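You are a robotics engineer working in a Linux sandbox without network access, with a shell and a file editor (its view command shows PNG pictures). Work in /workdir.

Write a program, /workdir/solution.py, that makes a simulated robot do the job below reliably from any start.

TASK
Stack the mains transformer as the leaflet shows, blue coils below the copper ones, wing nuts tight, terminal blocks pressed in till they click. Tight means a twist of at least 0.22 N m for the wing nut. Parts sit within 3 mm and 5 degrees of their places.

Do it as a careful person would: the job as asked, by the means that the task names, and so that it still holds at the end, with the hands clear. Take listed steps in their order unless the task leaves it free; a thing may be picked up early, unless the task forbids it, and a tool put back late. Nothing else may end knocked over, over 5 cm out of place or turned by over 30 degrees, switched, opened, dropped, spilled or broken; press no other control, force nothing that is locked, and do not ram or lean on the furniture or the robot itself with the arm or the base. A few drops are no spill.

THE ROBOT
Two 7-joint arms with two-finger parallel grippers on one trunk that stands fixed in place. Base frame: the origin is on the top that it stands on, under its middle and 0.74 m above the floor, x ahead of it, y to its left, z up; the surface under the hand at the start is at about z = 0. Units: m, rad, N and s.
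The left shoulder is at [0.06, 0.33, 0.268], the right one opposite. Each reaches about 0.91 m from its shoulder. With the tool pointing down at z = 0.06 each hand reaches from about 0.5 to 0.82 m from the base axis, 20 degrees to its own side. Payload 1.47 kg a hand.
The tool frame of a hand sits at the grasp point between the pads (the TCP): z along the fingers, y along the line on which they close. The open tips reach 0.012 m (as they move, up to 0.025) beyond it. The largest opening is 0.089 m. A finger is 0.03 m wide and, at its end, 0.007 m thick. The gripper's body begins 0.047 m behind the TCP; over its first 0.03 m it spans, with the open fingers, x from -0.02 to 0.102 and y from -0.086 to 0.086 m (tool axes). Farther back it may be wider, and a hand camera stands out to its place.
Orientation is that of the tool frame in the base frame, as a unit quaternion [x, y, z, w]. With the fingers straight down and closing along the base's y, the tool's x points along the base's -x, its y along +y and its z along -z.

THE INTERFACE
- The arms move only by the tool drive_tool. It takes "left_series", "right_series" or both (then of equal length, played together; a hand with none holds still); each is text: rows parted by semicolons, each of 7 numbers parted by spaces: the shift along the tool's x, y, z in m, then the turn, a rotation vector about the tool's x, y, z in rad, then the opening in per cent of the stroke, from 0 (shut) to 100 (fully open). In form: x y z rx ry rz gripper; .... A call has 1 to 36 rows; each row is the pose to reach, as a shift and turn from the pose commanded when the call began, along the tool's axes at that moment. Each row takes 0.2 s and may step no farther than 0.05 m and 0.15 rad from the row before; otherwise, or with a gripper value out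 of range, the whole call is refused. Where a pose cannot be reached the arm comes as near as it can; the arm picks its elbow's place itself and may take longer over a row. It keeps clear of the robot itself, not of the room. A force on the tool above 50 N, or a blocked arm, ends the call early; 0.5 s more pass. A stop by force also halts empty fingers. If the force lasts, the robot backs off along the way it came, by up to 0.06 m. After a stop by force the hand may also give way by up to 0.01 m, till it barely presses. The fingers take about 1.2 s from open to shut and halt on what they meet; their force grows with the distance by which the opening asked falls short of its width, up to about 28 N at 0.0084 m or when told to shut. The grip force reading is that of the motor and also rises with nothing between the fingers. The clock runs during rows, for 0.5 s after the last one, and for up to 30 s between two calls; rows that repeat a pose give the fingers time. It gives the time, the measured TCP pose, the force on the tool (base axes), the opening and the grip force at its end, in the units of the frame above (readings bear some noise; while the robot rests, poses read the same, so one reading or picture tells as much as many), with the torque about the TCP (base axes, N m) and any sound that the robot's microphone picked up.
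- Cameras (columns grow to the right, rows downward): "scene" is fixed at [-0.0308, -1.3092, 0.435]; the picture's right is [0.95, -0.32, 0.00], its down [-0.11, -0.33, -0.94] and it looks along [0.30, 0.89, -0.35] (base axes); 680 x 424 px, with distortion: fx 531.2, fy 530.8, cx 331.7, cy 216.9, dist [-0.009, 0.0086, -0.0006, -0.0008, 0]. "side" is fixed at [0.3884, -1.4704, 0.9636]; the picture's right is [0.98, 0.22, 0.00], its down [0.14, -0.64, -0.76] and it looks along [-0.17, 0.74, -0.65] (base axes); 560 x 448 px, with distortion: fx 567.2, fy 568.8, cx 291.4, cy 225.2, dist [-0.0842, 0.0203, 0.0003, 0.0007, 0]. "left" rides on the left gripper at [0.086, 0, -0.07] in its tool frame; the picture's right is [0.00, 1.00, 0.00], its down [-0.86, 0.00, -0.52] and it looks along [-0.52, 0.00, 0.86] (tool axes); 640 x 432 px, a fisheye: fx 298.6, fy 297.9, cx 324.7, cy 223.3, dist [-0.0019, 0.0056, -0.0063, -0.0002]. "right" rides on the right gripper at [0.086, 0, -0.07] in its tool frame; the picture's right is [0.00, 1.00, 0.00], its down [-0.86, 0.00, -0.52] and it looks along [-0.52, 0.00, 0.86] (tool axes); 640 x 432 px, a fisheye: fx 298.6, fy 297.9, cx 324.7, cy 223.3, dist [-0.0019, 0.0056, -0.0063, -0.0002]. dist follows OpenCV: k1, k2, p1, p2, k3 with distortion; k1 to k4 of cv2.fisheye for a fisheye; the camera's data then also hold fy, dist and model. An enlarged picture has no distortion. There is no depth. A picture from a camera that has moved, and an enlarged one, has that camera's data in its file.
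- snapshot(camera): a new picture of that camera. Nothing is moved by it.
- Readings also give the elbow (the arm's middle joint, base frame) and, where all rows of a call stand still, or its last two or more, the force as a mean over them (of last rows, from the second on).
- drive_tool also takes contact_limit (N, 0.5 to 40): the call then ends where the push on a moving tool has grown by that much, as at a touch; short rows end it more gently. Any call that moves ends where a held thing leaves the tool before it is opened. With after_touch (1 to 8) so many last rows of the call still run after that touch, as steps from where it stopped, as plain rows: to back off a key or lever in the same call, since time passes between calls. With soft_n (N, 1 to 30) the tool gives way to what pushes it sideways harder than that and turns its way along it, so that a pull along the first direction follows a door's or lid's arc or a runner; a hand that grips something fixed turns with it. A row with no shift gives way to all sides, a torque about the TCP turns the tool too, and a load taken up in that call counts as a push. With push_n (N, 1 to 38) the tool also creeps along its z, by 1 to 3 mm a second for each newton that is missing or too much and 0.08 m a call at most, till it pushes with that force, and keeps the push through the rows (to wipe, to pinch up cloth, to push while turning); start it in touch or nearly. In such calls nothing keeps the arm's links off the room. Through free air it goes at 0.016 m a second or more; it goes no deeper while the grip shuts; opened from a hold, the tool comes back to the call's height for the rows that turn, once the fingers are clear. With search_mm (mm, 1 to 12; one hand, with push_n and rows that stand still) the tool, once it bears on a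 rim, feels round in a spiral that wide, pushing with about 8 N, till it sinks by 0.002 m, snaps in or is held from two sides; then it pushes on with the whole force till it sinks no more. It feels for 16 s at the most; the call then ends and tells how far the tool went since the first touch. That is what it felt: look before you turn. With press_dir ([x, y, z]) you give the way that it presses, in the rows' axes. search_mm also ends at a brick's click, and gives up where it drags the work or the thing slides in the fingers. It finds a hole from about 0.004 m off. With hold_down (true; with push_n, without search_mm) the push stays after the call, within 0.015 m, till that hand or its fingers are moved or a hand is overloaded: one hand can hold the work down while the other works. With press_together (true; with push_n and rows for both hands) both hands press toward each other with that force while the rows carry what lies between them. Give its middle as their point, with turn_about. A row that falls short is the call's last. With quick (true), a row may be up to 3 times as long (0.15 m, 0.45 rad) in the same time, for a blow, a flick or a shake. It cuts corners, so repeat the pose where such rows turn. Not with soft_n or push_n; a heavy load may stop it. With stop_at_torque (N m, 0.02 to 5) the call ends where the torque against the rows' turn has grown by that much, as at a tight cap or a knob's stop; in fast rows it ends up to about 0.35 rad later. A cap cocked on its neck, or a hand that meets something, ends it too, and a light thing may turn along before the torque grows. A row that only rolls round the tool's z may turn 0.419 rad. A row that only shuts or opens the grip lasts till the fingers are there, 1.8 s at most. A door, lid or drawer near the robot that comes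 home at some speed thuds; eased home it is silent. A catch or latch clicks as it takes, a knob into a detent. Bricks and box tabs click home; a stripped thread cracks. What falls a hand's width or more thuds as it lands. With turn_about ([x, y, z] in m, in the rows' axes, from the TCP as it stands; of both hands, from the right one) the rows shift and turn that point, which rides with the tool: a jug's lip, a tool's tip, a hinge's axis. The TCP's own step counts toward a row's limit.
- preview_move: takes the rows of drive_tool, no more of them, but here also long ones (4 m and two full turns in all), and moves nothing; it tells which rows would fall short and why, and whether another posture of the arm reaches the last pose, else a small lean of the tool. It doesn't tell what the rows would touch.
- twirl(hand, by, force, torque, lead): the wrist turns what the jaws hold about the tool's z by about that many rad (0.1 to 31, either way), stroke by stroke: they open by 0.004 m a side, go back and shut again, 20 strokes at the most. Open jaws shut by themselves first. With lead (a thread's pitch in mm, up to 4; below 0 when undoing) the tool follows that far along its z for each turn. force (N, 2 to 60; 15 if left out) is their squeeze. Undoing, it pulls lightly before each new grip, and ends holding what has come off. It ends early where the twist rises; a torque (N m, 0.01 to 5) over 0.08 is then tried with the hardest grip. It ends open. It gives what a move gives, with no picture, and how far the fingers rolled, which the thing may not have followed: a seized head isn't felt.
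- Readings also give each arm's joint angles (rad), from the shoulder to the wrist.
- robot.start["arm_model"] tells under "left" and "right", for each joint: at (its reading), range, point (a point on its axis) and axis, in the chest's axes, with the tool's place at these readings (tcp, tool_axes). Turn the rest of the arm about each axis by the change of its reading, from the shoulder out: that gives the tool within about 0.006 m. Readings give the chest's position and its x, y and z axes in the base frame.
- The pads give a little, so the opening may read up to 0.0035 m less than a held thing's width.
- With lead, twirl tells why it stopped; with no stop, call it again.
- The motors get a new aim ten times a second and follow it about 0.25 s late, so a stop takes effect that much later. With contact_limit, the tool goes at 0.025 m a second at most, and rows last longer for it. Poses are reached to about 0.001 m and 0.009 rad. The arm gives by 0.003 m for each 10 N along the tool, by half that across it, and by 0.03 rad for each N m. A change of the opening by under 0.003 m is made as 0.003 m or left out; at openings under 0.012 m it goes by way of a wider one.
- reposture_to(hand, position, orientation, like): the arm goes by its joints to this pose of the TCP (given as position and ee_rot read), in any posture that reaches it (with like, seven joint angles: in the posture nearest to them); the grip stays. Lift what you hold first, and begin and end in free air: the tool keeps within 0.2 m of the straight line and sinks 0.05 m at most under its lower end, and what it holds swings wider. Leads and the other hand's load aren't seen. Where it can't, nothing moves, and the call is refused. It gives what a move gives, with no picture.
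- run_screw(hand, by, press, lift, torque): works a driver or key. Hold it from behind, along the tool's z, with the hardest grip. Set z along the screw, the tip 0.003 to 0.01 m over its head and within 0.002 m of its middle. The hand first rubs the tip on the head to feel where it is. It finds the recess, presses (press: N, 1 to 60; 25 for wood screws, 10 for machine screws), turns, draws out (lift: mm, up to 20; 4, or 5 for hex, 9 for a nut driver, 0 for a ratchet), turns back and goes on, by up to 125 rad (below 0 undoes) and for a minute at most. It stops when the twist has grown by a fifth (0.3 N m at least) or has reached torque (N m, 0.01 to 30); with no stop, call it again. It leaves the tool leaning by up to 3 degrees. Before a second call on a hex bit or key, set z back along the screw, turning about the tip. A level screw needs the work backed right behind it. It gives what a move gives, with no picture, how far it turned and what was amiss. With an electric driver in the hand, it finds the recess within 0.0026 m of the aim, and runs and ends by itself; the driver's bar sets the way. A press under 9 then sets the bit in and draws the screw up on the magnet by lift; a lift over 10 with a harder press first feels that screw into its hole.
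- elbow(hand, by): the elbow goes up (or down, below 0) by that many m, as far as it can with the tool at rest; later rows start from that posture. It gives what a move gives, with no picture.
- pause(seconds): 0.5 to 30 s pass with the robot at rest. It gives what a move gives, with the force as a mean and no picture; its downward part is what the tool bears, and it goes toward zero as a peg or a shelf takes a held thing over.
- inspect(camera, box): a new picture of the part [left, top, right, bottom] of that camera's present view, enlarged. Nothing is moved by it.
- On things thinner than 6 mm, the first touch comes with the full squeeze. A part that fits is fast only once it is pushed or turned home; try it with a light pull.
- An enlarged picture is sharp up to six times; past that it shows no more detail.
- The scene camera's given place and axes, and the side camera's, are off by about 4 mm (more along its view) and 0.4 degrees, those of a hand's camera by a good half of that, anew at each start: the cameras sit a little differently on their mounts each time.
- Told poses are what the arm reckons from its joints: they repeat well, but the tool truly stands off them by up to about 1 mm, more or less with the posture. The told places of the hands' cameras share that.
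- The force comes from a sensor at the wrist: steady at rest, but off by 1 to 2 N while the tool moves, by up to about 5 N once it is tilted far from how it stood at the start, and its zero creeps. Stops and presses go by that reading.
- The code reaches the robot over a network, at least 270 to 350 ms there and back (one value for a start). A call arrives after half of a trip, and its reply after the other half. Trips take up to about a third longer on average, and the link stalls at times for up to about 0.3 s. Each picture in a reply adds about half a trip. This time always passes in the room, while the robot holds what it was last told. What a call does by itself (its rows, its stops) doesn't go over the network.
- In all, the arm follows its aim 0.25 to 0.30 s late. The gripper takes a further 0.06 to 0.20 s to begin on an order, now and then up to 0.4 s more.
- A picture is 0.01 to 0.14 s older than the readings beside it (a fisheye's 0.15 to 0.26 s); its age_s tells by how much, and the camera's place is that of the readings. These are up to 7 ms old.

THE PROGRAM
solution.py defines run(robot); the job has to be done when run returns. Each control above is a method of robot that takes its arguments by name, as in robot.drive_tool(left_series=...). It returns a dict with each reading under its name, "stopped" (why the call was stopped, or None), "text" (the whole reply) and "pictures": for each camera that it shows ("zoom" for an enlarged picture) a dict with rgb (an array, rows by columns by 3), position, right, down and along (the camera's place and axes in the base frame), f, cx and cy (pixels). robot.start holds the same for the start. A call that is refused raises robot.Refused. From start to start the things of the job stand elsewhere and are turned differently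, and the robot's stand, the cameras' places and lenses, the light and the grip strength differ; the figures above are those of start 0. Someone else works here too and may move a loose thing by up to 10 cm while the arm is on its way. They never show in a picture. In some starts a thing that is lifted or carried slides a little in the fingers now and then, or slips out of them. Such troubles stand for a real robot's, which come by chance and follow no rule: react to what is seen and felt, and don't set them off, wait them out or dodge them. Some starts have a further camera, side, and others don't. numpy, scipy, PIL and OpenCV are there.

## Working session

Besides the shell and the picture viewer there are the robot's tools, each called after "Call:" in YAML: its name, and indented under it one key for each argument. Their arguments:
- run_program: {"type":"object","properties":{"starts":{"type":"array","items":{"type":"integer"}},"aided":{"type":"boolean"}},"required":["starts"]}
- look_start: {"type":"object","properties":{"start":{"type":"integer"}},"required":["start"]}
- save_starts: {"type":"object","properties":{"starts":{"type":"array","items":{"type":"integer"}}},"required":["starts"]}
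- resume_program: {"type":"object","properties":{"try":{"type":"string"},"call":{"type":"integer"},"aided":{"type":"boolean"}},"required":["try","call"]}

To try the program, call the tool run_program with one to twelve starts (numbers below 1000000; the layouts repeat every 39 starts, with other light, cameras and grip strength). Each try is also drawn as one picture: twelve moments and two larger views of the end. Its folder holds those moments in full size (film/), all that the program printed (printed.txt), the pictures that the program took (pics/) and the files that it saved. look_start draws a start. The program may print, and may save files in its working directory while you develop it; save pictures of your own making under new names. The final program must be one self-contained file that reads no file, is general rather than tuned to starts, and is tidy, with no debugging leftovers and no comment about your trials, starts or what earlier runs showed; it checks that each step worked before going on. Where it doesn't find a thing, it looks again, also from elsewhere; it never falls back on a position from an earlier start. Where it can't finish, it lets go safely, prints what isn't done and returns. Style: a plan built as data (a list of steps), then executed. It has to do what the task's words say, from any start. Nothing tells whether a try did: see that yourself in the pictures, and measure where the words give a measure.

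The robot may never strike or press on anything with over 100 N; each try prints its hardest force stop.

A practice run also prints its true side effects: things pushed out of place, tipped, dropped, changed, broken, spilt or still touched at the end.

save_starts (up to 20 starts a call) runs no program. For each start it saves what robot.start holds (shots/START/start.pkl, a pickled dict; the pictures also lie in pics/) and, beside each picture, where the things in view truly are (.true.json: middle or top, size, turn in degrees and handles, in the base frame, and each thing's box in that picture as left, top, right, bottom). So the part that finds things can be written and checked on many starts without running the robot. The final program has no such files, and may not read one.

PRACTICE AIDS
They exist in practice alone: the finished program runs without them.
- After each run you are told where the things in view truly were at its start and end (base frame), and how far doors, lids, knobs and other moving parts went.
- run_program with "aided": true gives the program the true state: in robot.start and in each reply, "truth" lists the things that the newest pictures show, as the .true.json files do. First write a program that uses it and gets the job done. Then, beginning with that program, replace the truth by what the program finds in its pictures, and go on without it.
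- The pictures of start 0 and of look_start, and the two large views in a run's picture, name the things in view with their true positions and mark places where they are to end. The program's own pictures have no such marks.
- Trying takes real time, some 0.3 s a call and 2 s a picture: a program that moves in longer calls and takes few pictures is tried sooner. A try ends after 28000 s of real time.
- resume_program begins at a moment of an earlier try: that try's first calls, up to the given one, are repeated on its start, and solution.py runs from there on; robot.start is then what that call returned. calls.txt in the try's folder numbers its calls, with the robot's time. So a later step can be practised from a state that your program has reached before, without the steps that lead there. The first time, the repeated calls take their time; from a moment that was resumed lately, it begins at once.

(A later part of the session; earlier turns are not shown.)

```bash
cd /workdir && cat src/a_geometry.py src/b_shapes.py
```

```text
"""Stacks the mains transformer as its leaflet shows.

The hand cameras survey the bench and every thing is found by fitting a wire model to the
pictures. PLAN lists the leaflet's steps. Each part is looked at again just before it is taken,
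measured in the fingers above its seat, lowered under force control and checked in its place.
A part that lies on its side, or that no hand can take straight to its seat, is first set down
on a free spot. Lengths are in metres; part drawings are written in millimetres.
"""
import contextlib
import functools
import itertools
import math
from dataclasses import dataclass, field, replace

import cv2
import numpy as np
from scipy import fft
from scipy.spatial.transform import Rotation

MM = 0.001
X, Y, Z = 0, 1, 2
QUARTER = math.pi / 2
UP = np.array([0.0, 0.0, 1.0])


class Trouble(Exception):
    """A step did not work out."""


class Replan(Trouble):
    """The part is not where the plan had it; nothing has gone wrong yet."""


class Lost(Trouble):
    """The part has left the fingers, or is not where it was."""


class OutOfReach(Trouble):
    """An arm did not get to a pose."""


class Blocked(Trouble):
    """An arm met something on its way."""


class GiveUp(Trouble):
    """There is nothing left to try."""


# ---------------------------------------------------------------- poses (4 x 4 matrices)

def shift(x=0.0, y=0.0, z=0.0):
    pose = np.eye(4)
    pose[:3, 3] = x, y, z
    return pose


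def turn(axis, angle):
    pose = np.eye(4)
    i, j = (axis + 1) % 3, (axis + 2) % 3
    pose[i, i] = pose[j, j] = math.cos(angle)
    pose[j, i] = math.sin(angle)
    pose[i, j] = -pose[j, i]
    return pose


def make_pose(rotation, position):
    pose = shift(*position)
    pose[:3, :3] = rotation
    return pose


def inverse(pose):
    return make_pose(pose[:3, :3].T, -pose[:3, :3].T @ pose[:3, 3])


def to_world(pose, points):
    return points @ pose[:3, :3].T + pose[:3, 3]


def to_local(pose, points):
    return (points - pose[:3, 3]) @ pose[:3, :3]


def from_twist(twist):
    return make_pose(Rotation.from_rotvec(twist[3:]).as_matrix(), twist[:3])


def to_twist(pose):
    return np.concatenate([pose[:3, 3], Rotation.from_matrix(pose[:3, :3]).as_rotvec()])


def raised(poses, height, way=UP):
    poses = np.array(poses)
    poses[..., :3, 3] += height * way
    return poses


def way_up(tools):
    """The steepest direction in which the pads can slide off what lies between them."""
    closing = tools[..., :3, Y]
    return unit(UP - closing * closing[..., Z:])


def tipped_up(pose, up):
    """The pose, turned the shortest way so that its own direction up points upward."""
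    tip = Rotation.align_vectors([UP], [pose[:3, :3] @ up])[0].as_matrix()
    return make_pose(tip @ pose[:3, :3], pose[:3, 3])


def angle_between(a, b):
    return math.acos(np.clip((np.sum(a[:3, :3] * b[:3, :3]) - 1) / 2, -1, 1))


def gap_between(a, b):
    return float(np.hypot(*(a[:2, 3] - b[:2, 3])))


def unit(vectors):
    return vectors / np.maximum(np.linalg.norm(vectors, axis=-1, keepdims=True), 1e-12)


def wrapped(angle):
    return (angle + math.pi) % (2 * math.pi) - math.pi


def tool_pose(position, heading, lean=0.0):
    """Fingers down with the camera toward heading; a lean above 0 raises the camera's side."""
    return shift(*position) @ turn(Z, heading) @ turn(X, math.pi) @ turn(Y, lean)


# ---------------------------------------------------------------- drawings of the things

def line(start, end, pitch):
    """Edge samples (point, direction) that keep off the corners."""
    start, end = np.array(start, float), np.array(end, float)
    length = np.linalg.norm(end - start)
    inset = min(0.2, 3.5 / length)
    steps = np.linspace(inset, 1 - inset, max(2, round(length / pitch)))[:, None]
    return np.hstack([(start + steps * (end - start)) * MM, 0 * steps + (end - start) / length])


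def chain(corners, pitch):
    return np.vstack([line(a, b, pitch) for a, b in zip(corners, corners[1:])])


def oblong(x, y, z, length, width, pitch):
    signs = ((1, 1), (-1, 1), (-1, -1), (1, -1), (1, 1))
    return chain([(x + i * length / 2, y + j * width / 2, z) for i, j in signs], pitch)


def uprights(x, low, high, length, width, pitch):
    corners = [(x + i * length / 2, j * width / 2) for i in (1, -1) for j in (1, -1)]
    return np.vstack([line((*corner, low), (*corner, high), pitch) for corner in corners])


def cuboid(length, width, height, pitch):
    return np.vstack([oblong(0, 0, height / 2, length, width, pitch),
                      oblong(0, 0, -height / 2, length, width, pitch),
                      uprights(0, -height / 2, height / 2, length, width, pitch)])


def circle(x, y, z, radius, count, axis=Z):
    angles = np.linspace(0, 2 * math.pi, count, endpoint=False)
    spokes = np.roll(np.stack([0 * angles, np.cos(angles), np.sin(angles)], 1), axis, 1)
    return np.hstack([((x, y, z) + radius * spokes) * MM, np.cross(np.eye(3)[axis], spokes)])


def box(x, y, z, length, width, height):
    """A solid: middle, half sizes, and whether it is a cylinder about z."""
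    return (*(MM * np.array([x, y, z, length / 2, width / 2, height / 2])), 0)


def drum(x, y, z, diameter, height):
    return (*box(x, y, z, diameter, diameter, height)[:6], 1)


def square_ring(height):
    return ([box(s * 18.82, 0, 0, 12.35, 50, height) for s in (1, -1)]
            + [box(0, s * 18.82, 0, 50, 12.35, height) for s in (1, -1)])


def symmetries(count, flips=False, axis=Z):
    turns = [turn(axis, 2 * math.pi * k / count) for k in range(count)]
    return turns + ([t @ turn((axis + 1) % 3, math.pi) for t in turns] if flips else [])


@dataclass
class Rest:
    """A way in which a thing lies on a level top, and the face that it then shows from above."""
    pose: np.ndarray
    level: float
    period: float
    face: list
    stands: bool


def rest(height, level, period, face, tip=np.eye(4), stands=True):
    return Rest(raised(tip, height * MM), level * MM, period, np.array(face, float) * MM, stands)


@dataclass
class Shape:
    solids: list
    edges: list = field(default_factory=list)
    colour: str = "grey"
    rests: list = field(default_factory=list)
    rods: list = field(default_factory=list)        # cylinders about z: x, y, low, high, radius
    alike: list = field(default_factory=list)       # turns after which it is the same
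    similar: list = field(default_factory=list)     # turns after which it is easily taken for the same
    marks: list = field(default_factory=list)       # points that tell its sides apart, and whether they are plain
    spins: bool = False                             # whether it fits its seat at any heading
    grips: list = field(default_factory=list)       # closing axis, width, points for the pads to cover
    dip: float = 0.0                                # how far the tips may reach below its underside
    holder: str = ""                                # what it lies on when it is laid out
    crisp: float = 0.85                             # how much of its outline shows in a good picture

    def __post_init__(self):
        self.solids = np.array(self.solids)
        self.edges = np.vstack([np.zeros((0, 6)), *self.edges])
        self.radius = float(np.max(np.linalg.norm(abs(self.solids[:, :3]) + self.solids[:, 3:6], axis=1)))

    def outline(self, eye):
        """The edge samples, with the sides of the cylinders as seen from eye."""
        samples = [self.edges]
        for x, y, low, high, radius in self.rods:
            away = np.array([x, y]) - eye[:2] / MM
            sine = min(radius / max(np.linalg.norm(away), 1e-6), 0.9)
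            ahead = unit(away)
            across = np.array([-ahead[1], ahead[0]]) * math.sqrt(1 - sine * sine)
            for side in (across, -across):
                foot = (x, y) + radius * (side - sine * ahead)
                samples.append(line((*foot, low), (*foot, high), max(1.2, (high - low) / 14)))
        return np.vstack(samples)


def grip(axis, width, spread, height=0.0):
    """A pair of faces to pinch; the pads should cover the box of half sizes spread at that height."""
    patch = np.array(list(itertools.product(np.linspace(-1, 1, 5), repeat=3))) * spread + (0, 0, height)
    return np.array(axis, float), width * MM, np.unique(patch, axis=0) * MM


def round_grips(width, length, height):
    axis, width, patch = grip((1, 0, 0), width, (0, width / 8, length / 2), height)
    return [(to_world(same, axis), width, to_world(same, patch)) for same in symmetries(24)[:12]]


def square_grips(height):
    return [grip((1, 0, 0), 50, (0, 12, height / 2)), grip((0, 1, 0), 50, (12, 0, height / 2))]


def wing_tips(roll):
    """A pinch on a nut's wing tips, with the closing axis at an angle to the wings."""
    tips = np.array(list(itertools.product((19, -19), (-1.5, 0, 1.5), (3.5, 5, 6.5)))) * MM
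    return turn(Z, roll)[:3, X], 38.8 * MM * math.cos(roll) + 2.6 * MM * abs(math.sin(roll)), tips


def spots(*pairs):
    """The given points of a face with their mirror images."""
    return [(i * x, j * y) for x, y in pairs for i in (1, -1) for j in (1, -1)]


PLATE_TOP, LEG_TOP, COLLAR_TOP, STUD_TOP, BAR_TOP = 34.0, 103.0, 33.0, 150.0, 135.0
LEG, STUD, SOCKET = 38.0, 81.0, 21.0
BOARD_TOP = 10 * MM
ON_SIDE, ON_END, UPSIDE_DOWN = turn(X, QUARTER), turn(Y, QUARTER), turn(X, math.pi)
RING_FACE = spots((19, 19), (19, 6), (6, 19))
WING = [(8.0, -7.65), (16.9, -2.85), (18.95, 5.0), (16.0, 10.3), (11.2, 8.55), (7.7, 2.2)]
WING_DOWN = math.radians(18.3)      # a nut on its side rolls this far, onto a wing
LEAFLET_SLOPE = turn(Y, -math.radians(62))


def coil(colour):
    edges = [oblong(0, 0, z, side, side, 3) for z in (14, -14) for side in (50, 25.3)]
    edges += [oblong(0, 0, z, 50, 50, 6) for z in (12, -12)]
    rests = [rest(14, 28, QUARTER, RING_FACE), rest(25, 50, math.pi, [], ON_SIDE, stands=False)]
    return Shape(square_ring(28), edges, colour, rests, alike=symmetries(4, True), grips=square_grips(20))


SHAPES = {
    "core": Shape(
        [box(0, 0, 3.5, 194, 84, 7), box(0, 0, 20, 124, 30, 26), box(0, 0, 33, 132, 54, 2)]
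        + [solid for s in (1, -1) for solid in (box(s * LEG, 0, 68.5, 24, 24, 69), drum(s * STUD, 0, 20, 18, 26),
                                               drum(s * STUD, 0, 91.5, 8, 117))],
        [oblong(0, 0, 6.7, 194, 84, 7), oblong(0, 0, PLATE_TOP, 131.6, 53.6, 4)]
        + [edge for s in (1, -1) for edge in (oblong(s * LEG, 0, LEG_TOP, 23.4, 23.4, 2.5),
                                              uprights(s * LEG, 36, 101, 23.7, 23.7, 8),
                                              oblong(s * LEG, 0, PLATE_TOP, 24, 24, 5),
                                              circle(s * STUD, 0, 32.6, 8.7, 14),
                                              circle(s * STUD, 0, STUD_TOP, 3, 16))],
        "brown", [rest(0, PLATE_TOP, math.pi, spots((5, 5), (5, 20), (16, 12), (30, 21), (58, 21)))],
        rods=[(s * STUD, 0, low, high, 3.9) for s in (1, -1) for low, high in ((40, 128), (130, 149))],
        alike=symmetries(2)),
    "leaflet": Shape([box(152, 0, -50, 304, 420, 100)], [oblong(152, 0, 0, 304, 420, 8)],
                     rests=[rest(1, 0, 2 * math.pi, [], LEAFLET_SLOPE)]),
    "board": Shape(
        [box(0, 0, 5, 180, 190, 10)]
        + [solid for s in (1, -1) for solid in (box(s * 60, -65, 14, 17, 41, 8), drum(s * 60, 65, 20, 8, 20))],
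        [oblong(0, 0, 10, 180, 190, 7)] + [oblong(0, s * 35, 10, 20, 6, 2) for s in (1, -1)],
        "wood", [rest(0, 10, math.pi, spots((20, 10), (70, 10), (20, 80), (80, 85)))], alike=symmetries(1)),
    "pedestal": Shape([box(0, 0, 4, 70, 70, 8), box(0, 0, 8.5, 38, 38, 17)]),
    "blocks": Shape([box(s * 55, 0, 6, 12, 48, 12) for s in (1, -1)]),
    "robot": Shape([drum(60, s * 330, 150, 130, 300) for s in (1, -1)]
                   + [box(0, 0, 50, 170, 90, 100), drum(0, 0, 400, 60, 800)]),
    "parked arm": Shape([drum(0, 0, 400, 230, 520)]),
    "room": Shape([box(300, 0, -50, 3000, 3000, 100), box(1300, 0, 500, 1000, 3000, 1000)]
                  + [box(x, s * 1080, z / 2, length, 1000, z) for s in (1, -1)
                     for x, length, z in ((300, 1000, 70), (720, 400, 280))]),
    "spacer": Shape(
        square_ring(6), [oblong(0, 0, z, side, side, 3) for z in (3, -3) for side in (50, 25.3)],
        "red", [rest(3, 6, QUARTER, RING_FACE)], alike=symmetries(4, True), grips=square_grips(6),
        dip=1.5 * MM, holder="pedestal"),
    "blue coil": coil("blue"),
    "copper coil": coil("copper"),
    "yoke": Shape(
        [box(0, 0, 0, 100, 24, 24)], [cuboid(99.7, 23.7, 23.7, 3)],
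        "grey", [rest(12, 24, math.pi, spots((10, 6), (25, 6), (42, 6))), rest(50, 100, QUARTER, [], ON_END, False)],
        alike=symmetries(4, True, X),
        grips=[grip((0, 1, 0), 24, (12, 0, 7)), grip((0, 0, 1), 24, (12, 7, 0))]),
    "bar": Shape(
        [box(0, 0, 0, 194, 30, 8)],
        [oblong(0, 0, z, 194, 30, 4) for z in (4, -4)]
        + [circle(s * x, 0, z, radius, count) for s in (1, -1) for z in (4, -4)
           for x, radius, count in ((STUD, 4.5, 20), (SOCKET - 7, 2.05, 10), (SOCKET + 7, 2.05, 10))],
        "grey", [rest(4, 8, math.pi, spots((5, 8), (45, 8), (70, 8)))], alike=symmetries(2, True),
        grips=[grip((0, 1, 0), 30, (12, 0, 4))], dip=2 * MM, holder="blocks"),
    "sleeve": Shape(
        [drum(0, 0, 0, 15, 94)], [circle(0, 0, z, radius, 20) for z in (47, -47) for radius in (7.45, 4.8)],
        "grey", [rest(47, 94, 0, spots((4.3, 4.3))), rest(7.5, 7.5, math.pi, spots((2, 12), (2, 36)), ON_SIDE, False)],
        rods=[(0, 0, -47, 47, 7.5)], alike=symmetries(24, True), crisp=0.75,
        grips=round_grips(15, 14, 39) + round_grips(15, 14, -39)),
    "washer": Shape(
        [drum(0, 0, 0, 24, 3)], [circle(0, 0, z, radius, count) for z in (1.5, -1.5)
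                                 for radius, count in ((11.6, 32), (4.6, 20))],
        "grey", [rest(1.5, 3, 0, spots((6, 6)))], alike=symmetries(24, True),
        grips=round_grips(24, 3, 0), dip=3 * MM),
    "nut": Shape(
        [drum(0, 0, -4.85, 16, 11.3)] + [solid for s in (1, -1) for solid in (
            box(s * 12.3, 0, -0.3, 8.6, 3.2, 5), box(s * 14.3, 0, 4.5, 7.6, 3.2, 8))],
        [chain([(s * x, y, z) for x, z in WING], 1.4) for s in (1, -1) for y in (1.5, -1.5)]
        + [circle(0, 0, z, radius, round(2.8 * radius))
           for z, radius in ((-10.5, 7.7), (-10.5, 5.3), (-9.85, 8.05), (0.8, 7.4), (0.8, 4.3))],
        "grey", [rest(8, 9.6, 2 * math.pi, [(s * 14, -y) for s in (1, -1) for y in (0, 5)], ON_SIDE @ turn(Z, roll))
                 for roll in (0, WING_DOWN, -WING_DOWN)]
        + [rest(10.5, 11.3, math.pi, spots((4, 4))), rest(10.3, 20.8, math.pi, [], UPSIDE_DOWN, False)],
        rods=[(0, 0, -9.85, 0.3, 8.05)], alike=symmetries(2), spins=True, dip=5 * MM, crisp=0.7,
        similar=[turn(Z, count * WING_DOWN) for count in (1, -1, 2, -2)],
        grips=[wing_tips(roll) for roll in (0, WING_DOWN, -WING_DOWN)]),
    "terminal": Shape(
        [box(0, 0, 0, 28, 18, 16)] + [drum(s * 7, 0, -11.5, 3.8, 7) for s in (1, -1)],
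        [cuboid(27.7, 17.8, 16.1, 1.8)] + [circle(s * 7, 0, 9.2, 3.05, 12) for s in (1, -1)]
        + [circle(s * 7, 9.15, -0.5, 2.15, 12, Y) for s in (1, -1)],
        "green", [rest(9, 18, 2 * math.pi, spots((2, 5), (11, 5)), ON_SIDE),
                  rest(9, 18, 0, [], inverse(ON_SIDE)), rest(8, 16, 0, [], stands=False),
                  rest(9, 17, 0, [], UPSIDE_DOWN, False),
                  *(rest(14, 28, 0, [], tip, False) for tip in (ON_END, inverse(ON_END)))],
        rods=[(s * 7, 0, -14, -8, 1.9) for s in (1, -1)], alike=symmetries(1), similar=symmetries(4, True, X)[1:],
        marks=[(s * x, y, z, plain) for s in (1, -1) for x, y, z, plain in (
            (7, 0, 9.3, False), (7, 9.2, -0.5, False), (7, -9.2, -0.5, True), (9.4, 0, -8.2, True))],
        grips=[grip((1, 0, 0), 28, (0, 7, 5), 1.5), grip((0, 1, 0), 18, (12, 0, 4), 1.5)], dip=2.5 * MM, crisp=0.75),
}


@dataclass(eq=False)
class Thing:
    kind: str
    pose: np.ndarray
    score: float = 0.0      # how well the pictures bore it out

    @property
    def shape(self):
        return SHAPES[self.kind]


def undersides(shape, standing=False):
    """The shape's resting poses, one for each side that it can lie on."""
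    poses = [lying.pose @ same for lying in shape.rests if lying.stands or not standing for same in shape.alike]
    return list({tuple(np.round(pose[2], 4) + 0.0): pose for pose in poses[::-1]}.values())


def underside_of(shape, pose):
    return max(undersides(shape), key=lambda side: side[2, :3] @ pose[2, :3])


def floor_of(shape, pose):
    """The height of what the thing rests on."""
    return pose[2, 3] - underside_of(shape, pose)[2, 3]


def slant_of(shape, pose):
    """How far the thing is tipped out of its nearest rest."""
    return math.acos(min(underside_of(shape, pose)[2, :3] @ pose[2, :3], 1))


def levelled(shape, pose, floor):
    """The nearest pose in which the thing rests on the floor."""
    side = underside_of(shape, pose)
    return raised(tipped_up(pose, side[2, :3]), floor + side[2, 3] - pose[2, 3])


def similar_poses(shape, pose):
    """The pose, and the rests on the same floor that it could be mistaken for or could roll into."""
    others = [pose @ other for other in shape.similar]
    return [pose] + [levelled(shape, other, floor_of(shape, pose)) for other in others if slant_of(shape, other) < 0.05]


def distance_to(solids, points):
    """Signed distance of points to the nearest of the solids, all in the solids' frame."""
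    offset = abs(points[..., None, :] - solids[:, :3])
    over = offset - solids[:, 3:6]
    is_round = solids[:, 6] > 0
    over[..., 0] = np.where(is_round, np.hypot(offset[..., 0], offset[..., 1]) - solids[:, 3], over[..., 0])
    over[..., 1] = np.where(is_round, -1.0, over[..., 1])
    return (np.linalg.norm(np.maximum(over, 0), axis=-1) + np.minimum(over.max(-1), 0)).min(-1)


def hidden_by(solids, eye, points, skin):
    """Whether the sight line from eye to each point passes a solid thinned by skin."""
    origin = eye - solids[:, :3]
    ray = (points - eye)[:, None, :] + 1e-12
    half = np.maximum(solids[:, 3:6] - skin, 1e-5)
    one, other = (-half - origin) / ray, (half - origin) / ray
    enter, leave = np.minimum(one, other).max(-1), np.maximum(one, other).min(-1)
    a = (ray[..., :2] ** 2).sum(-1)
    b = (ray[..., :2] * origin[:, :2]).sum(-1)
    root = b * b - a * ((origin[:, :2] ** 2).sum(-1) - half[:, 0] ** 2)
    chord = np.sqrt(np.maximum(root, 0))
    is_round = solids[:, 6] > 0
    enter = np.where(is_round, np.maximum(enter, (-b - chord) / a), enter)
    leave = np.where(is_round, np.minimum(leave, (-b + chord) / a), leave)
    return (np.maximum(enter, 0) < np.minimum(leave, 1)).any(1)


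def tip_reach(opening):
    """How far the finger tips stand beyond the TCP; the linkage swings them out as they close."""
    return math.sqrt(0.055 ** 2 - (opening / 2 - 0.0089) ** 2) - 0.0297


def hand_solids(opening):
    """Fingers and body in the tool frame, as far as they hide things from the hand's camera."""
    y, z = opening / 2 / MM, tip_reach(opening) / MM + 4
    solids = [box(0, 0, -95, 42, 108, 110)]
    for s in (1, -1):
        solids += [box(0, s * (y + 3.5), z - 23.5, 32, 7, 47), box(0, s * (y + 7), z - 36, 22, 14, 38),
                   box(0, s * (y + 14), z - 70, 30, 44, 56)]
    return np.array(solids)
```

```bash
cd /workdir && cat src/c_vision.py
```

```text
# ---------------------------------------------------------------- pictures and model fitting

EDGE_FLOOR = 3.0                    # grey levels a pixel at which an edge counts by half
ON_TOP = np.array([5 * MM, 5 * MM, 0.05 * MM, 0.001, 0.001, 0.2])
LOOSE = np.array([5 * MM, 5 * MM, 3 * MM, 0.2, 0.2, 0.2])
CORNERS = np.array(list(itertools.product((-1, 1), repeat=3)))
MOUNT_PLAY = np.array([2.5 * MM] * 3 + [0.004] * 3)


def sample(image, pixels):
    flat = pixels.reshape(-1, 2).astype(np.float32)
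    padded = np.pad(flat, ((0, -len(flat) % 1024), (0, 0))).reshape(-1, 1024, 2)
    values = cv2.remap(image, padded, None, cv2.INTER_LINEAR)
    return values.reshape(-1, image.shape[2])[:len(flat)].reshape(*pixels.shape[:-1], -1)


def edge_field(image, blur):
    """Edge strength (0 to 1) times the cosine and sine of twice the edge's direction."""
    smooth = cv2.GaussianBlur(image, (0, 0), blur)
    gx, gy = (cv2.Sobel(smooth, cv2.CV_32F, *order) * (max(blur, 1.0) / 8) for order in ((1, 0), (0, 1)))
    xx, yy, xy = (gx * gx).mean(2), (gy * gy).mean(2), (gx * gy).mean(2)
    return np.dstack([yy - xx, -2 * xy]) / (xx + yy + EDGE_FLOOR ** 2)[..., None]


def doubled(directions):
    x, y = directions[..., 0], directions[..., 1]
    return np.stack([x * x - y * y, 2 * x * y], -1)


def colour_match(image, colour):
    """How well white-balanced pixels fit a named colour, from 0 to 1."""
    red, green, blue = np.moveaxis(np.log(image + 4), -1, 0)
    warm, leafy = red - blue, green - (red + blue) / 2
    margin = {
        "red": lambda: np.minimum(red - green - 0.45, -leafy - 0.15),
        "blue": lambda: np.minimum(-warm - 0.6, blue - green - 0.35),
        "green": lambda: leafy - 0.3,
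        "wood": lambda: np.minimum(warm - 0.25, leafy + 0.05),
        "brown": lambda: np.minimum(warm - 0.25, leafy + 0.12),
        "copper": lambda: np.maximum(np.minimum(0.35 - np.hypot(warm - 0.08, 2 * leafy), green - 4.75),
                                     np.minimum(warm - 1.0, leafy + 0.15)),
        "grey": lambda: 0.35 - np.hypot(warm, 2 * leafy),
    }[colour]()
    return np.clip(0.5 + margin / 0.2, 0, 1)


class Picture:
    """A picture of a hand's camera. The hand holds the correction of the camera's mount."""

    def __init__(self, data, hand):
        self.data, self.hand = data, hand
        self.tool, self.opening = hand.pose, hand.opening
        self.image = data["rgb"].astype(np.float32)
        axes = Rotation.from_matrix(np.stack([data["right"], data["down"], data["along"]], 1)).as_matrix()
        self.told_mount = inverse(self.tool) @ make_pose(axes, data["position"])
        self.cache = {}

    @property
    def camera(self):
        return self.tool @ self.hand.mount_error @ self.told_mount

    def project(self, points):
        data = self.data
        local = to_local(self.camera, points)
        if data.get("model") == "fisheye":
            off_axis = np.maximum(np.hypot(local[..., 0], local[..., 1]), 1e-9)
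            angle = np.minimum(np.arctan2(off_axis, local[..., 2]), 1.3)
            scale = angle * np.polyval([*data["dist"][::-1], 1], angle ** 2) / off_axis
        else:
            scale = 1 / np.maximum(local[..., 2], 1e-3)
        return local[..., :2] * scale[..., None] * (data["f"], data.get("fy", data["f"])) + (data["cx"], data["cy"])

    def inside(self, pixels):
        height, width = self.image.shape[:2]
        within = (pixels > 3).all(-1) & (pixels < (width - 4, height - 4)).all(-1)
        if self.data.get("model") == "fisheye":
            within &= np.linalg.norm(pixels - (self.data["cx"], self.data["cy"]), axis=-1) < self.data["f"]
        return within

    def footprint(self):
        """The part of the bench (x, y from and to) that the picture shows well."""
        ticks = np.arange(-0.4, 0.41, 0.02)
        points = np.array(list(itertools.product(ticks, ticks, [0.0]))) + self.camera[:3, 3] * (1, 1, 0)
        steep = unit(self.camera[:3, 3] - points)[:, 2] > 0.74
        points = points[self.inside(self.project(points)) & steep, :2]
        return np.concatenate([points.min(0, initial=9), points.max(0, initial=-9)])

    def pixel_size(self, point):
        return np.linalg.norm(point - self.camera[:3, 3]) / self.data["f"]

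    def directions(self, points, tangents):
        pixels = self.project(points)
        return pixels, unit(self.project(points + 1e-4 * tangents) - pixels)

    def filtered(self, function, blur):
        blur = 0.7 * 1.5 ** max(0, round(math.log(max(blur, 0.7) / 0.7, 1.5)))
        if (function, blur) not in self.cache:
            self.cache[function, blur] = function(self.image, blur)
        return self.cache[function, blur]

    def balanced(self, pixels, blur=0.0):
        """Colours at the pixels, with the cast of the picture's grey parts taken out."""
        if "cast" not in self.cache:
            colours = self.image[::4, ::4].reshape(-1, 3) + 1
            grey = colours[(colours.max(1) < 1.35 * colours.min(1)) & (colours.min(1) > 40)]
            self.cache["cast"] = np.median(grey / grey.mean(1, keepdims=True), 0) if len(grey) > 500 else 1
        image = self.filtered(blurred, blur) if blur else self.image
        return (sample(image, pixels) / self.cache["cast"]).astype(np.float32)

    def unhidden(self, points, others):
        eye = self.camera[:3, 3]
        sights = unit(points - eye)
        free = self.inside(self.project(points))
        free &= ~hidden_by(hand_solids(self.opening), to_local(self.tool, eye), to_local(self.tool, points), -0.8 * MM)
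        for thing in others:
            pose = self.tool @ self.hand.in_hand if thing is self.hand.load else thing.pose
            offset = pose[:3, 3] - eye
            near = free & (offset @ offset - (sights @ offset) ** 2 < (thing.shape.radius + 2 * MM) ** 2)
            if near.any():
                free[near] = ~hidden_by(thing.shape.solids, to_local(pose, eye), to_local(pose, points[near]), -0.8 * MM)
        return free

    def shows(self, thing, others):
        """Whether the thing is in plain view, and not far off."""
        points = to_world(thing.pose, thing.shape.edges[:, :3])
        steep = unit(self.camera[:3, 3] - thing.pose[:3, 3])[2] > 0.74
        return steep and self.unhidden(points, [other for other in others if other.shape.edges.size]).mean() > 0.7

    def explained(self, things):
        """A mask of the pixels that the hand and the things take up; of a board, only its rim."""
        mask = np.zeros(self.image.shape[:2], np.uint8)
        grid = np.array(list(itertools.product((-1, -0.5, 0, 0.5, 1), repeat=3)))
        solids = [(hand_solids(self.opening), self.tool)]
        for thing in things:
            if thing.kind == "board":
                rim = self.project(to_world(thing.pose, thing.shape.edges[:, :3]))
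                for column, row in np.clip(rim, -99, 999).astype(int).tolist():
                    cv2.circle(mask, (column, row), 3, 1, -1)
            elif thing.kind not in ("pedestal", "blocks"):
                solids.append((thing.shape.solids, thing.pose))
        for solid, pose in [(solid, pose) for group, pose in solids for solid in group]:
            points = to_world(pose, solid[:3] + grid * (solid[3:6] + 2 * MM))
            points = points[(points[:, 2] > -5 * MM) & (points[:, 2] < self.camera[2, 3] - 0.02)]
            if len(points):
                cv2.fillConvexPoly(mask, cv2.convexHull(np.clip(self.project(points), -999, 1999).astype(np.int32)), 1)
        return mask[..., None].astype(np.float32)

    def off_known_edges(self, things, width):
        """A mask that leaves out the edges of the things."""
        mask = np.ones(self.image.shape[:2], np.uint8)
        for thing in things:
            edges = self.visible_edges(thing.shape, thing.pose, [other for other in things if other is not thing])
            strokes = [self.project(to_world(thing.pose, edges[:, :3] + ahead * edges[:, 3:])) for ahead in (-width, width)]
            cv2.polylines(mask, np.stack(strokes, 1).astype(np.int32), False, 0,
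                          max(1, round(width / self.pixel_size(thing.pose[:3, 3]))))
        return mask[..., None].astype(np.float32)

    def visible_edges(self, shape, pose, others):
        eye = to_local(pose, self.camera[:3, 3])
        edges = shape.outline(eye)
        edges = edges[~hidden_by(shape.solids, eye, edges[:, :3], 0.45 * MM)]
        return edges[self.unhidden(to_world(pose, edges[:, :3]), others)]


def blurred(image, blur):
    return cv2.GaussianBlur(image, (0, 0), blur)


def nearest_edges(picture, points, tangents, reach):
    """For each model sample: the edge found across it, the way across, and whether there is one."""
    pixels, along = picture.directions(points, tangents)
    across = along[:, ::-1] * (-1, 1)
    span = max(1.5, reach / picture.pixel_size(points.mean(0)))
    step = max(0.5, span / 8)
    offsets = np.arange(-math.ceil(span / step) - 2, math.ceil(span / step) + 3) * step
    grid = (pixels[:, None, None] + offsets[:, None, None] * across[:, None, None]
            + np.arange(-2, 3)[:, None] * max(1.0, step) * along[:, None, None])
    profile = sample(picture.filtered(blurred, step), grid).mean(2)
    slope = np.sqrt(((profile[:, 2:] - profile[:, :-2]) ** 2).mean(2))
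    before, peak, after = slope[:, :-2], slope[:, 1:-1], slope[:, 2:]
    offsets = offsets[2:-2]
    merit = ((peak >= before) & (peak > after)) * peak / (peak + 12) * np.exp(-0.7 * (offsets / span) ** 2)
    best = (np.arange(len(points)), merit.argmax(1))
    fine = 0.5 * (before - after)[best] / np.minimum((before - 2 * peak + after)[best], -1e-6)
    found = (merit[best] > 0) & (peak[best] > 2.0)
    return pixels + across * (offsets[best[1]] + step * np.clip(fine, -1, 1))[:, None], across, found


def edge_equations(picture, shape, pose, others, reach):
    """Distances (m) from the model's edges to the seen ones, their points, and their gradients."""
    edges = picture.visible_edges(shape, pose, others)
    if len(edges) < 6:
        return np.zeros(0), np.zeros((0, 3)), np.zeros((0, 3))
    points = to_world(pose, edges[:, :3])
    seen, across, found = nearest_edges(picture, points, edges[:, 3:] @ pose[:3, :3].T, reach)
    pixels = picture.project(points)
    gradient = np.stack([((picture.project(points + 1e-5 * e) - pixels) * across).sum(1) for e in np.eye(3)], 1) / 1e-5
    scale = np.linalg.norm(gradient, axis=1)
    return (((seen - pixels) * across).sum(1) / scale)[found], points[found], (gradient / scale[:, None])[found]


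def twist_rows(frame, points, gradient):
    local = gradient @ frame[:3, :3]
    return np.hstack([local, np.cross(to_local(frame, points), local)])


def refine(shape, pose, pictures, others, play=ON_TOP, axes=np.eye(3), reach=2 * MM, calibrate=False):
    """Moves the model onto the pictures' edges, within play along axes; may fit the mount too."""
    start = make_pose(axes, pose[:3, 3])
    hand = pictures[0].hand
    play = np.concatenate([play, MOUNT_PLAY if calibrate else np.full(6, 1e-9)])
    twist = np.concatenate([np.zeros(6), to_twist(hand.mount_error) if calibrate else np.zeros(6)])
    body = inverse(start) @ pose
    for stage in np.repeat(np.geomspace(reach, min(reach, 0.45 * MM), 4), 2):
        normal, pull = np.diag(play ** -2.0), -twist * play ** -2.0
        for picture in pictures:
            miss, points, gradient = edge_equations(picture, shape, pose, others, stage)
            rows = np.hstack([twist_rows(make_pose(axes, pose[:3, 3]), points, gradient),
                              -twist_rows(picture.tool, points, gradient)])
            noise = max(stage / 3, 0.4 * picture.pixel_size(pose[:3, 3]))
            weights = 0.25 / (noise ** 2 + miss ** 2)
            normal += rows.T @ (rows * weights[:, None])
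            pull += rows.T @ (miss * weights)
        twist += play * np.linalg.solve(normal * np.outer(play, play), pull * play)
        pose = start @ from_twist(twist[:6]) @ body
        if calibrate:
            hand.mount_error = from_twist(twist[6:])
    return pose


def wrong_marks(shape, pose, picture, others):
    """For each mark in plain view, whether it is as green as the middle of its face and should not be, or the reverse."""
    marks = np.array(shape.marks).reshape(-1, 4)
    points, middles = to_world(pose, marks[:, :3] * MM), to_world(pose, marks[:, :3] * (0, MM, MM))
    facing = (unit(middles - pose[:3, 3]) * unit(picture.camera[:3, 3] - points)).sum(1) > 0.35
    at_mark, at_middle = np.log(picture.balanced(picture.project(np.array([points, middles]))) + 4) @ (-0.5, 1, -0.5)
    return ((at_mark > 0.55 * at_middle) != marks[:, 3])[facing & picture.unhidden(points, others)]


def support(shape, pose, pictures, others):
    """How much of the model's visible outline the pictures bear out; about 1 for a good fit."""
    votes, faults = [], []
    for picture in pictures:
        faults += list(wrong_marks(shape, pose, picture, others)) if shape.marks else []
        edges = picture.visible_edges(shape, pose, others)
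        if len(edges):
            pixels, along = picture.directions(to_world(pose, edges[:, :3]), edges[:, 3:] @ pose[:3, :3].T)
            strengths = picture.filtered(edge_field, 0.2 * MM / picture.pixel_size(pose[:3, 3]))
            votes += list((sample(strengths, pixels) * doubled(along)).sum(1))
    return float(np.sum(votes) / max(len(votes), 30) / shape.crisp - 0.4 * np.sum(faults) / max(len(faults), 4))


def sweep(shape, pose, pictures, others, spans, step, axes=np.eye(3)):
    """The best pose on a grid that runs over spans (three shifts, three turns) along axes."""
    steps = [step] * 3 + [min(1.2 * step / shape.radius, 0.12)] * 3
    ticks = [np.arange(-round(span / s), round(span / s) + 1) * s for span, s in zip(spans, steps)]
    shifts = np.array(list(itertools.product(*ticks[:3]))) @ axes.T
    best = (-1.0, pose)
    for angles in itertools.product(*ticks[3:]):
        turned = make_pose(Rotation.from_rotvec(axes @ angles).as_matrix() @ pose[:3, :3], pose[:3, 3])
        total, count = np.zeros(len(shifts)), 0
        for picture in pictures:
            edges = picture.visible_edges(shape, turned, others)
            edges = edges[::1 + len(edges) // 150]
            if len(edges):
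                points = to_world(turned, edges[:, :3])
                along = picture.directions(points, edges[:, 3:] @ turned[:3, :3].T)[1]
                strengths = picture.filtered(edge_field, 0.4 * step / picture.pixel_size(pose[:3, 3]))
                total += (sample(strengths, picture.project(points + shifts[:, None])) * doubled(along)).sum((1, 2))
                count += len(edges)
        scores = total / max(count, 30)
        if scores.max() > best[0]:
            best = (scores.max(), shift(*shifts[scores.argmax()]) @ turned)
    return best[1]


def fit_mount(thing, pictures, others):
    """Fits the thing and the camera's mount together, starting from where each view alone puts the thing."""
    shape, hand, rows, sides = thing.shape, pictures[0].hand, [np.eye(6)[2:] * [[9], [0.1], [0.1], [0.1]]], [np.zeros(4)]
    hand.mount_error = np.eye(4)
    for picture in pictures:
        pose = sweep(shape, thing.pose, [picture], others, (16 * MM, 16 * MM, 0, 0, 0, 0.04), 2 * MM)
        pose = refine(shape, pose, [picture], others, reach=3 * MM)
        if support(shape, pose, [picture], others) > 0.5:
            sight = unit(pose[:3, 3] - picture.camera[:3, 3])
            across = np.eye(3) - np.outer(sight, sight)
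            rows.append(across @ np.hstack([np.eye(3), -picture.tool[:3, :3]]))
            sides.append(across @ (pose - thing.pose)[:3, 3])
    shifts = np.linalg.lstsq(np.vstack(rows), np.concatenate(sides), rcond=None)[0]
    hand.mount_error = shift(*shifts[3:])
    return refine(shape, shift(*shifts[:2]) @ thing.pose, pictures, others, reach=4 * MM, calibrate=True)


def face_colour(shape, lying, pose, pictures, others):
    """How well the colour of the thing's upper face fits."""
    points = to_world(pose @ inverse(lying.pose), np.c_[lying.face, np.full(len(lying.face), lying.level)])
    votes = [vote for picture in pictures for vote in
             colour_match(picture.balanced(picture.project(points)), shape.colour)[picture.unhidden(points, others)]]
    return float(np.mean(votes)) if votes else 0.0


def cast_edges(shape, pose, sight):
    """The edges that show along the line of sight: their points and directions in the base's axes."""
    eye = to_local(pose, pose[:3, 3] - sight)
    edges = shape.outline(eye)
    edges = edges[~hidden_by(shape.solids, eye, edges[:, :3], 0.45 * MM)]
    return to_world(pose, edges[:, :3]), edges[:, 3:] @ pose[:3, :3].T


def kernel_of(points, tangents, face, cell, half):
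    """Edges and points of the thing's own colour, all in a plane, as a correlation kernel."""
    kernel = np.zeros((2 * half + 1, 2 * half + 1, 3), np.float32)
    columns, rows = np.rint(points / cell + half).astype(int).T
    np.add.at(kernel[..., :2], (rows, columns), doubled(unit(tangents)) / len(rows))
    columns, rows = np.rint(face / cell + half).astype(int).T
    np.add.at(kernel[..., 2], (rows, columns), 0.5 / len(rows))
    return kernel


def face_template(shape, lying, heading, cell):
    points, tangents = cast_edges(shape, turn(Z, heading) @ lying.pose, np.array([0, 1e-3, -5]))
    level = (abs(points[:, 2] - lying.level) < 2.5 * MM) & (abs(tangents[:, 2]) < 0.5)
    half = math.ceil(np.linalg.norm(points[level, :2], axis=1).max() / cell) + 1
    return kernel_of(points[level, :2], tangents[level, :2], lying.face @ turn(Z, heading)[:2, :2].T, cell, half)


def layers_of(picture, plane, colour, trusted):
    """The picture laid out on a plane: the edges, where they are trusted, and the lack of the colour."""
    pixels = picture.project(plane)
    middle = plane[len(plane) // 2, plane.shape[1] // 2]
    blur = 0.4 * np.linalg.norm(plane[0, 1] - plane[0, 0]) / picture.pixel_size(middle)
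    view = blurred(picture.balanced(pixels, blur * (blur > 1)), 0.5)
    layers = np.dstack([edge_field(view, 1.0) * sample(trusted, pixels), colour_match(view, colour) - 1])
    return np.where(picture.inside(pixels)[..., None], layers, (0, 0, -1)).astype(np.float32)


def detect(kind, lying, floor, picture, area, others, count):
    """Likely poses of a kind lying on a floor, from its upper face; area is x, y from and to."""
    shape = SHAPES[kind]
    cell = float(np.clip(shape.radius / 25, 1.4 * MM, 3 * MM))
    margin = shape.radius + 2 * cell
    xs, ys = (np.arange(area[k] - margin, area[k + 2] + margin, cell) for k in (X, Y))
    plane = np.dstack([*np.meshgrid(xs, ys), np.full((len(ys), len(xs)), floor + lying.level)])
    layers = layers_of(picture, plane, shape.colour, 1 - picture.explained(others))
    best, headings = np.full(plane.shape[:2], -1.0), np.zeros(plane.shape[:2])
    for heading in np.arange(0, lying.period + 1e-6, min(2.2 * cell / shape.radius, 0.2)):
        kernel = face_template(shape, lying, heading, cell)
        scores = np.pad(cv2.matchTemplate(layers, kernel, cv2.TM_CCORR), len(kernel) // 2, constant_values=-1)
        headings[scores > best] = heading
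        best = np.maximum(best, scores)
    best[(plane[..., :2] < area[:2]).any(2) | (plane[..., :2] > area[2:]).any(2)] = -1
    poses = []
    while len(poses) < count and best.max() > 0.15:
        peak = np.unravel_index(best.argmax(), best.shape)
        best[np.linalg.norm(plane - plane[peak], axis=2) < max(0.012, 0.3 * shape.radius)] = -1
        pose = shift(*plane[peak][:2], floor) @ turn(Z, headings[peak]) @ lying.pose
        if all(distance_to(t.shape.solids, to_local(t.pose, pose[:3, 3])) > -1 * MM for t in others):
            poses.append(pose)
    return poses


@functools.cache
def all_tips(kind):
    """Turns that tip a kind in all ways that look different, its rests first."""
    shape, ups = SHAPES[kind], np.zeros((0, 3))
    turns = np.array(shape.alike + shape.similar * bool(shape.marks))[:, :3, :3]
    for up in [*(lying.pose[2, :3] for lying in shape.rests), *unit(np.random.default_rng(0).normal(size=(2000, 3)))]:
        if (turns @ up @ ups.T).max(initial=0) < math.cos(0.24):
            ups = np.vstack([ups, up])
    return [tipped_up(np.eye(4), up) for up in ups]


def body_template(shape, pose, sight, cell, half):
    """The whole thing, cast along the line of sight on the level of its middle."""
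    cast = np.vstack([np.eye(2), -sight[:2] / sight[2]])
    points, tangents = cast_edges(shape, pose, sight)
    inner = (shape.solids[:, None, :3] + 0.6 * CORNERS * shape.solids[:, None, 3:6]).reshape(-1, 3)
    return kernel_of(points @ cast, tangents @ cast, to_world(pose, inner) @ cast, cell, half)


def search(kind, pictures, middle, spans, others):
    """Likely poses of a kind that may lie any way at all, within spans of a point; the best come first."""
    shape = SHAPES[kind]
    cell = float(np.clip(shape.radius / 18, 1.3 * MM, 3.5 * MM))
    sights = [middle - picture.camera[:3, 3] for picture in pictures]
    half = math.ceil(shape.radius / cell / abs(unit(np.array(sights))[:, Z]).min()) + 1
    reach = math.ceil(spans[X] / cell)
    size = fft.next_fast_len(2 * (half + reach) + 1, True)
    ticks = (np.arange(size) - half - reach) * cell
    levels = np.arange(max(middle[Z] - spans[Z], 3 * MM), middle[Z] + spans[Z], 3.5 * cell)
    planes = np.stack(np.meshgrid(middle[X] + ticks, middle[Y] + ticks, levels), -1).transpose(2, 0, 1, 3)
    places = planes[:, half:half + 2 * reach + 1, half:half + 2 * reach + 1]
    room = np.min([places[..., Z], *(distance_to(t.shape.solids, to_local(t.pose, places)) for t in others)], 0)
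    borne = (room < shape.radius) & (room > -2 * cell)
    planes, places, borne = (each[borne.any((1, 2))] for each in (planes, places, borne))
    spectra = []
    for picture in pictures:
        trusted = picture.off_known_edges(others, 2.5 * cell)
        spectra.append([layers_of(picture, plane, shape.colour, trusted)
                        * picture.unhidden(plane.reshape(-1, 3), others).reshape(size, size, 1) for plane in planes])
    spectra = fft.rfft2(np.concatenate(spectra, -1).transpose(0, 3, 1, 2))
    turns = [turn(Z, heading) @ tip for tip in all_tips(kind)
             for heading in np.arange(0, 2 * math.pi, 2.5 * cell / shape.radius)]
    best, which = np.full(borne.shape, -1.0, np.float32), np.zeros(borne.shape, int)
    for k, pose in enumerate(turns):
        kernels = np.dstack([body_template(shape, pose, sight, cell, half) for sight in sights])
        product = (spectra * fft.rfft2(kernels.transpose(2, 0, 1), (size, size)).conj()).sum(1)
        scores = fft.irfft2(product, (size, size))[:, :2 * reach + 1, :2 * reach + 1] / len(pictures)
        better = (scores > best) & borne
        best[better], which[better] = scores[better], k
    while best.max() > 0:
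        peak = np.unravel_index(best.argmax(), best.shape)
        best[np.linalg.norm(places - places[peak], axis=-1) < spans[X] / 6] = -1
        yield shift(*places[peak]) @ turns[which[peak]]
```

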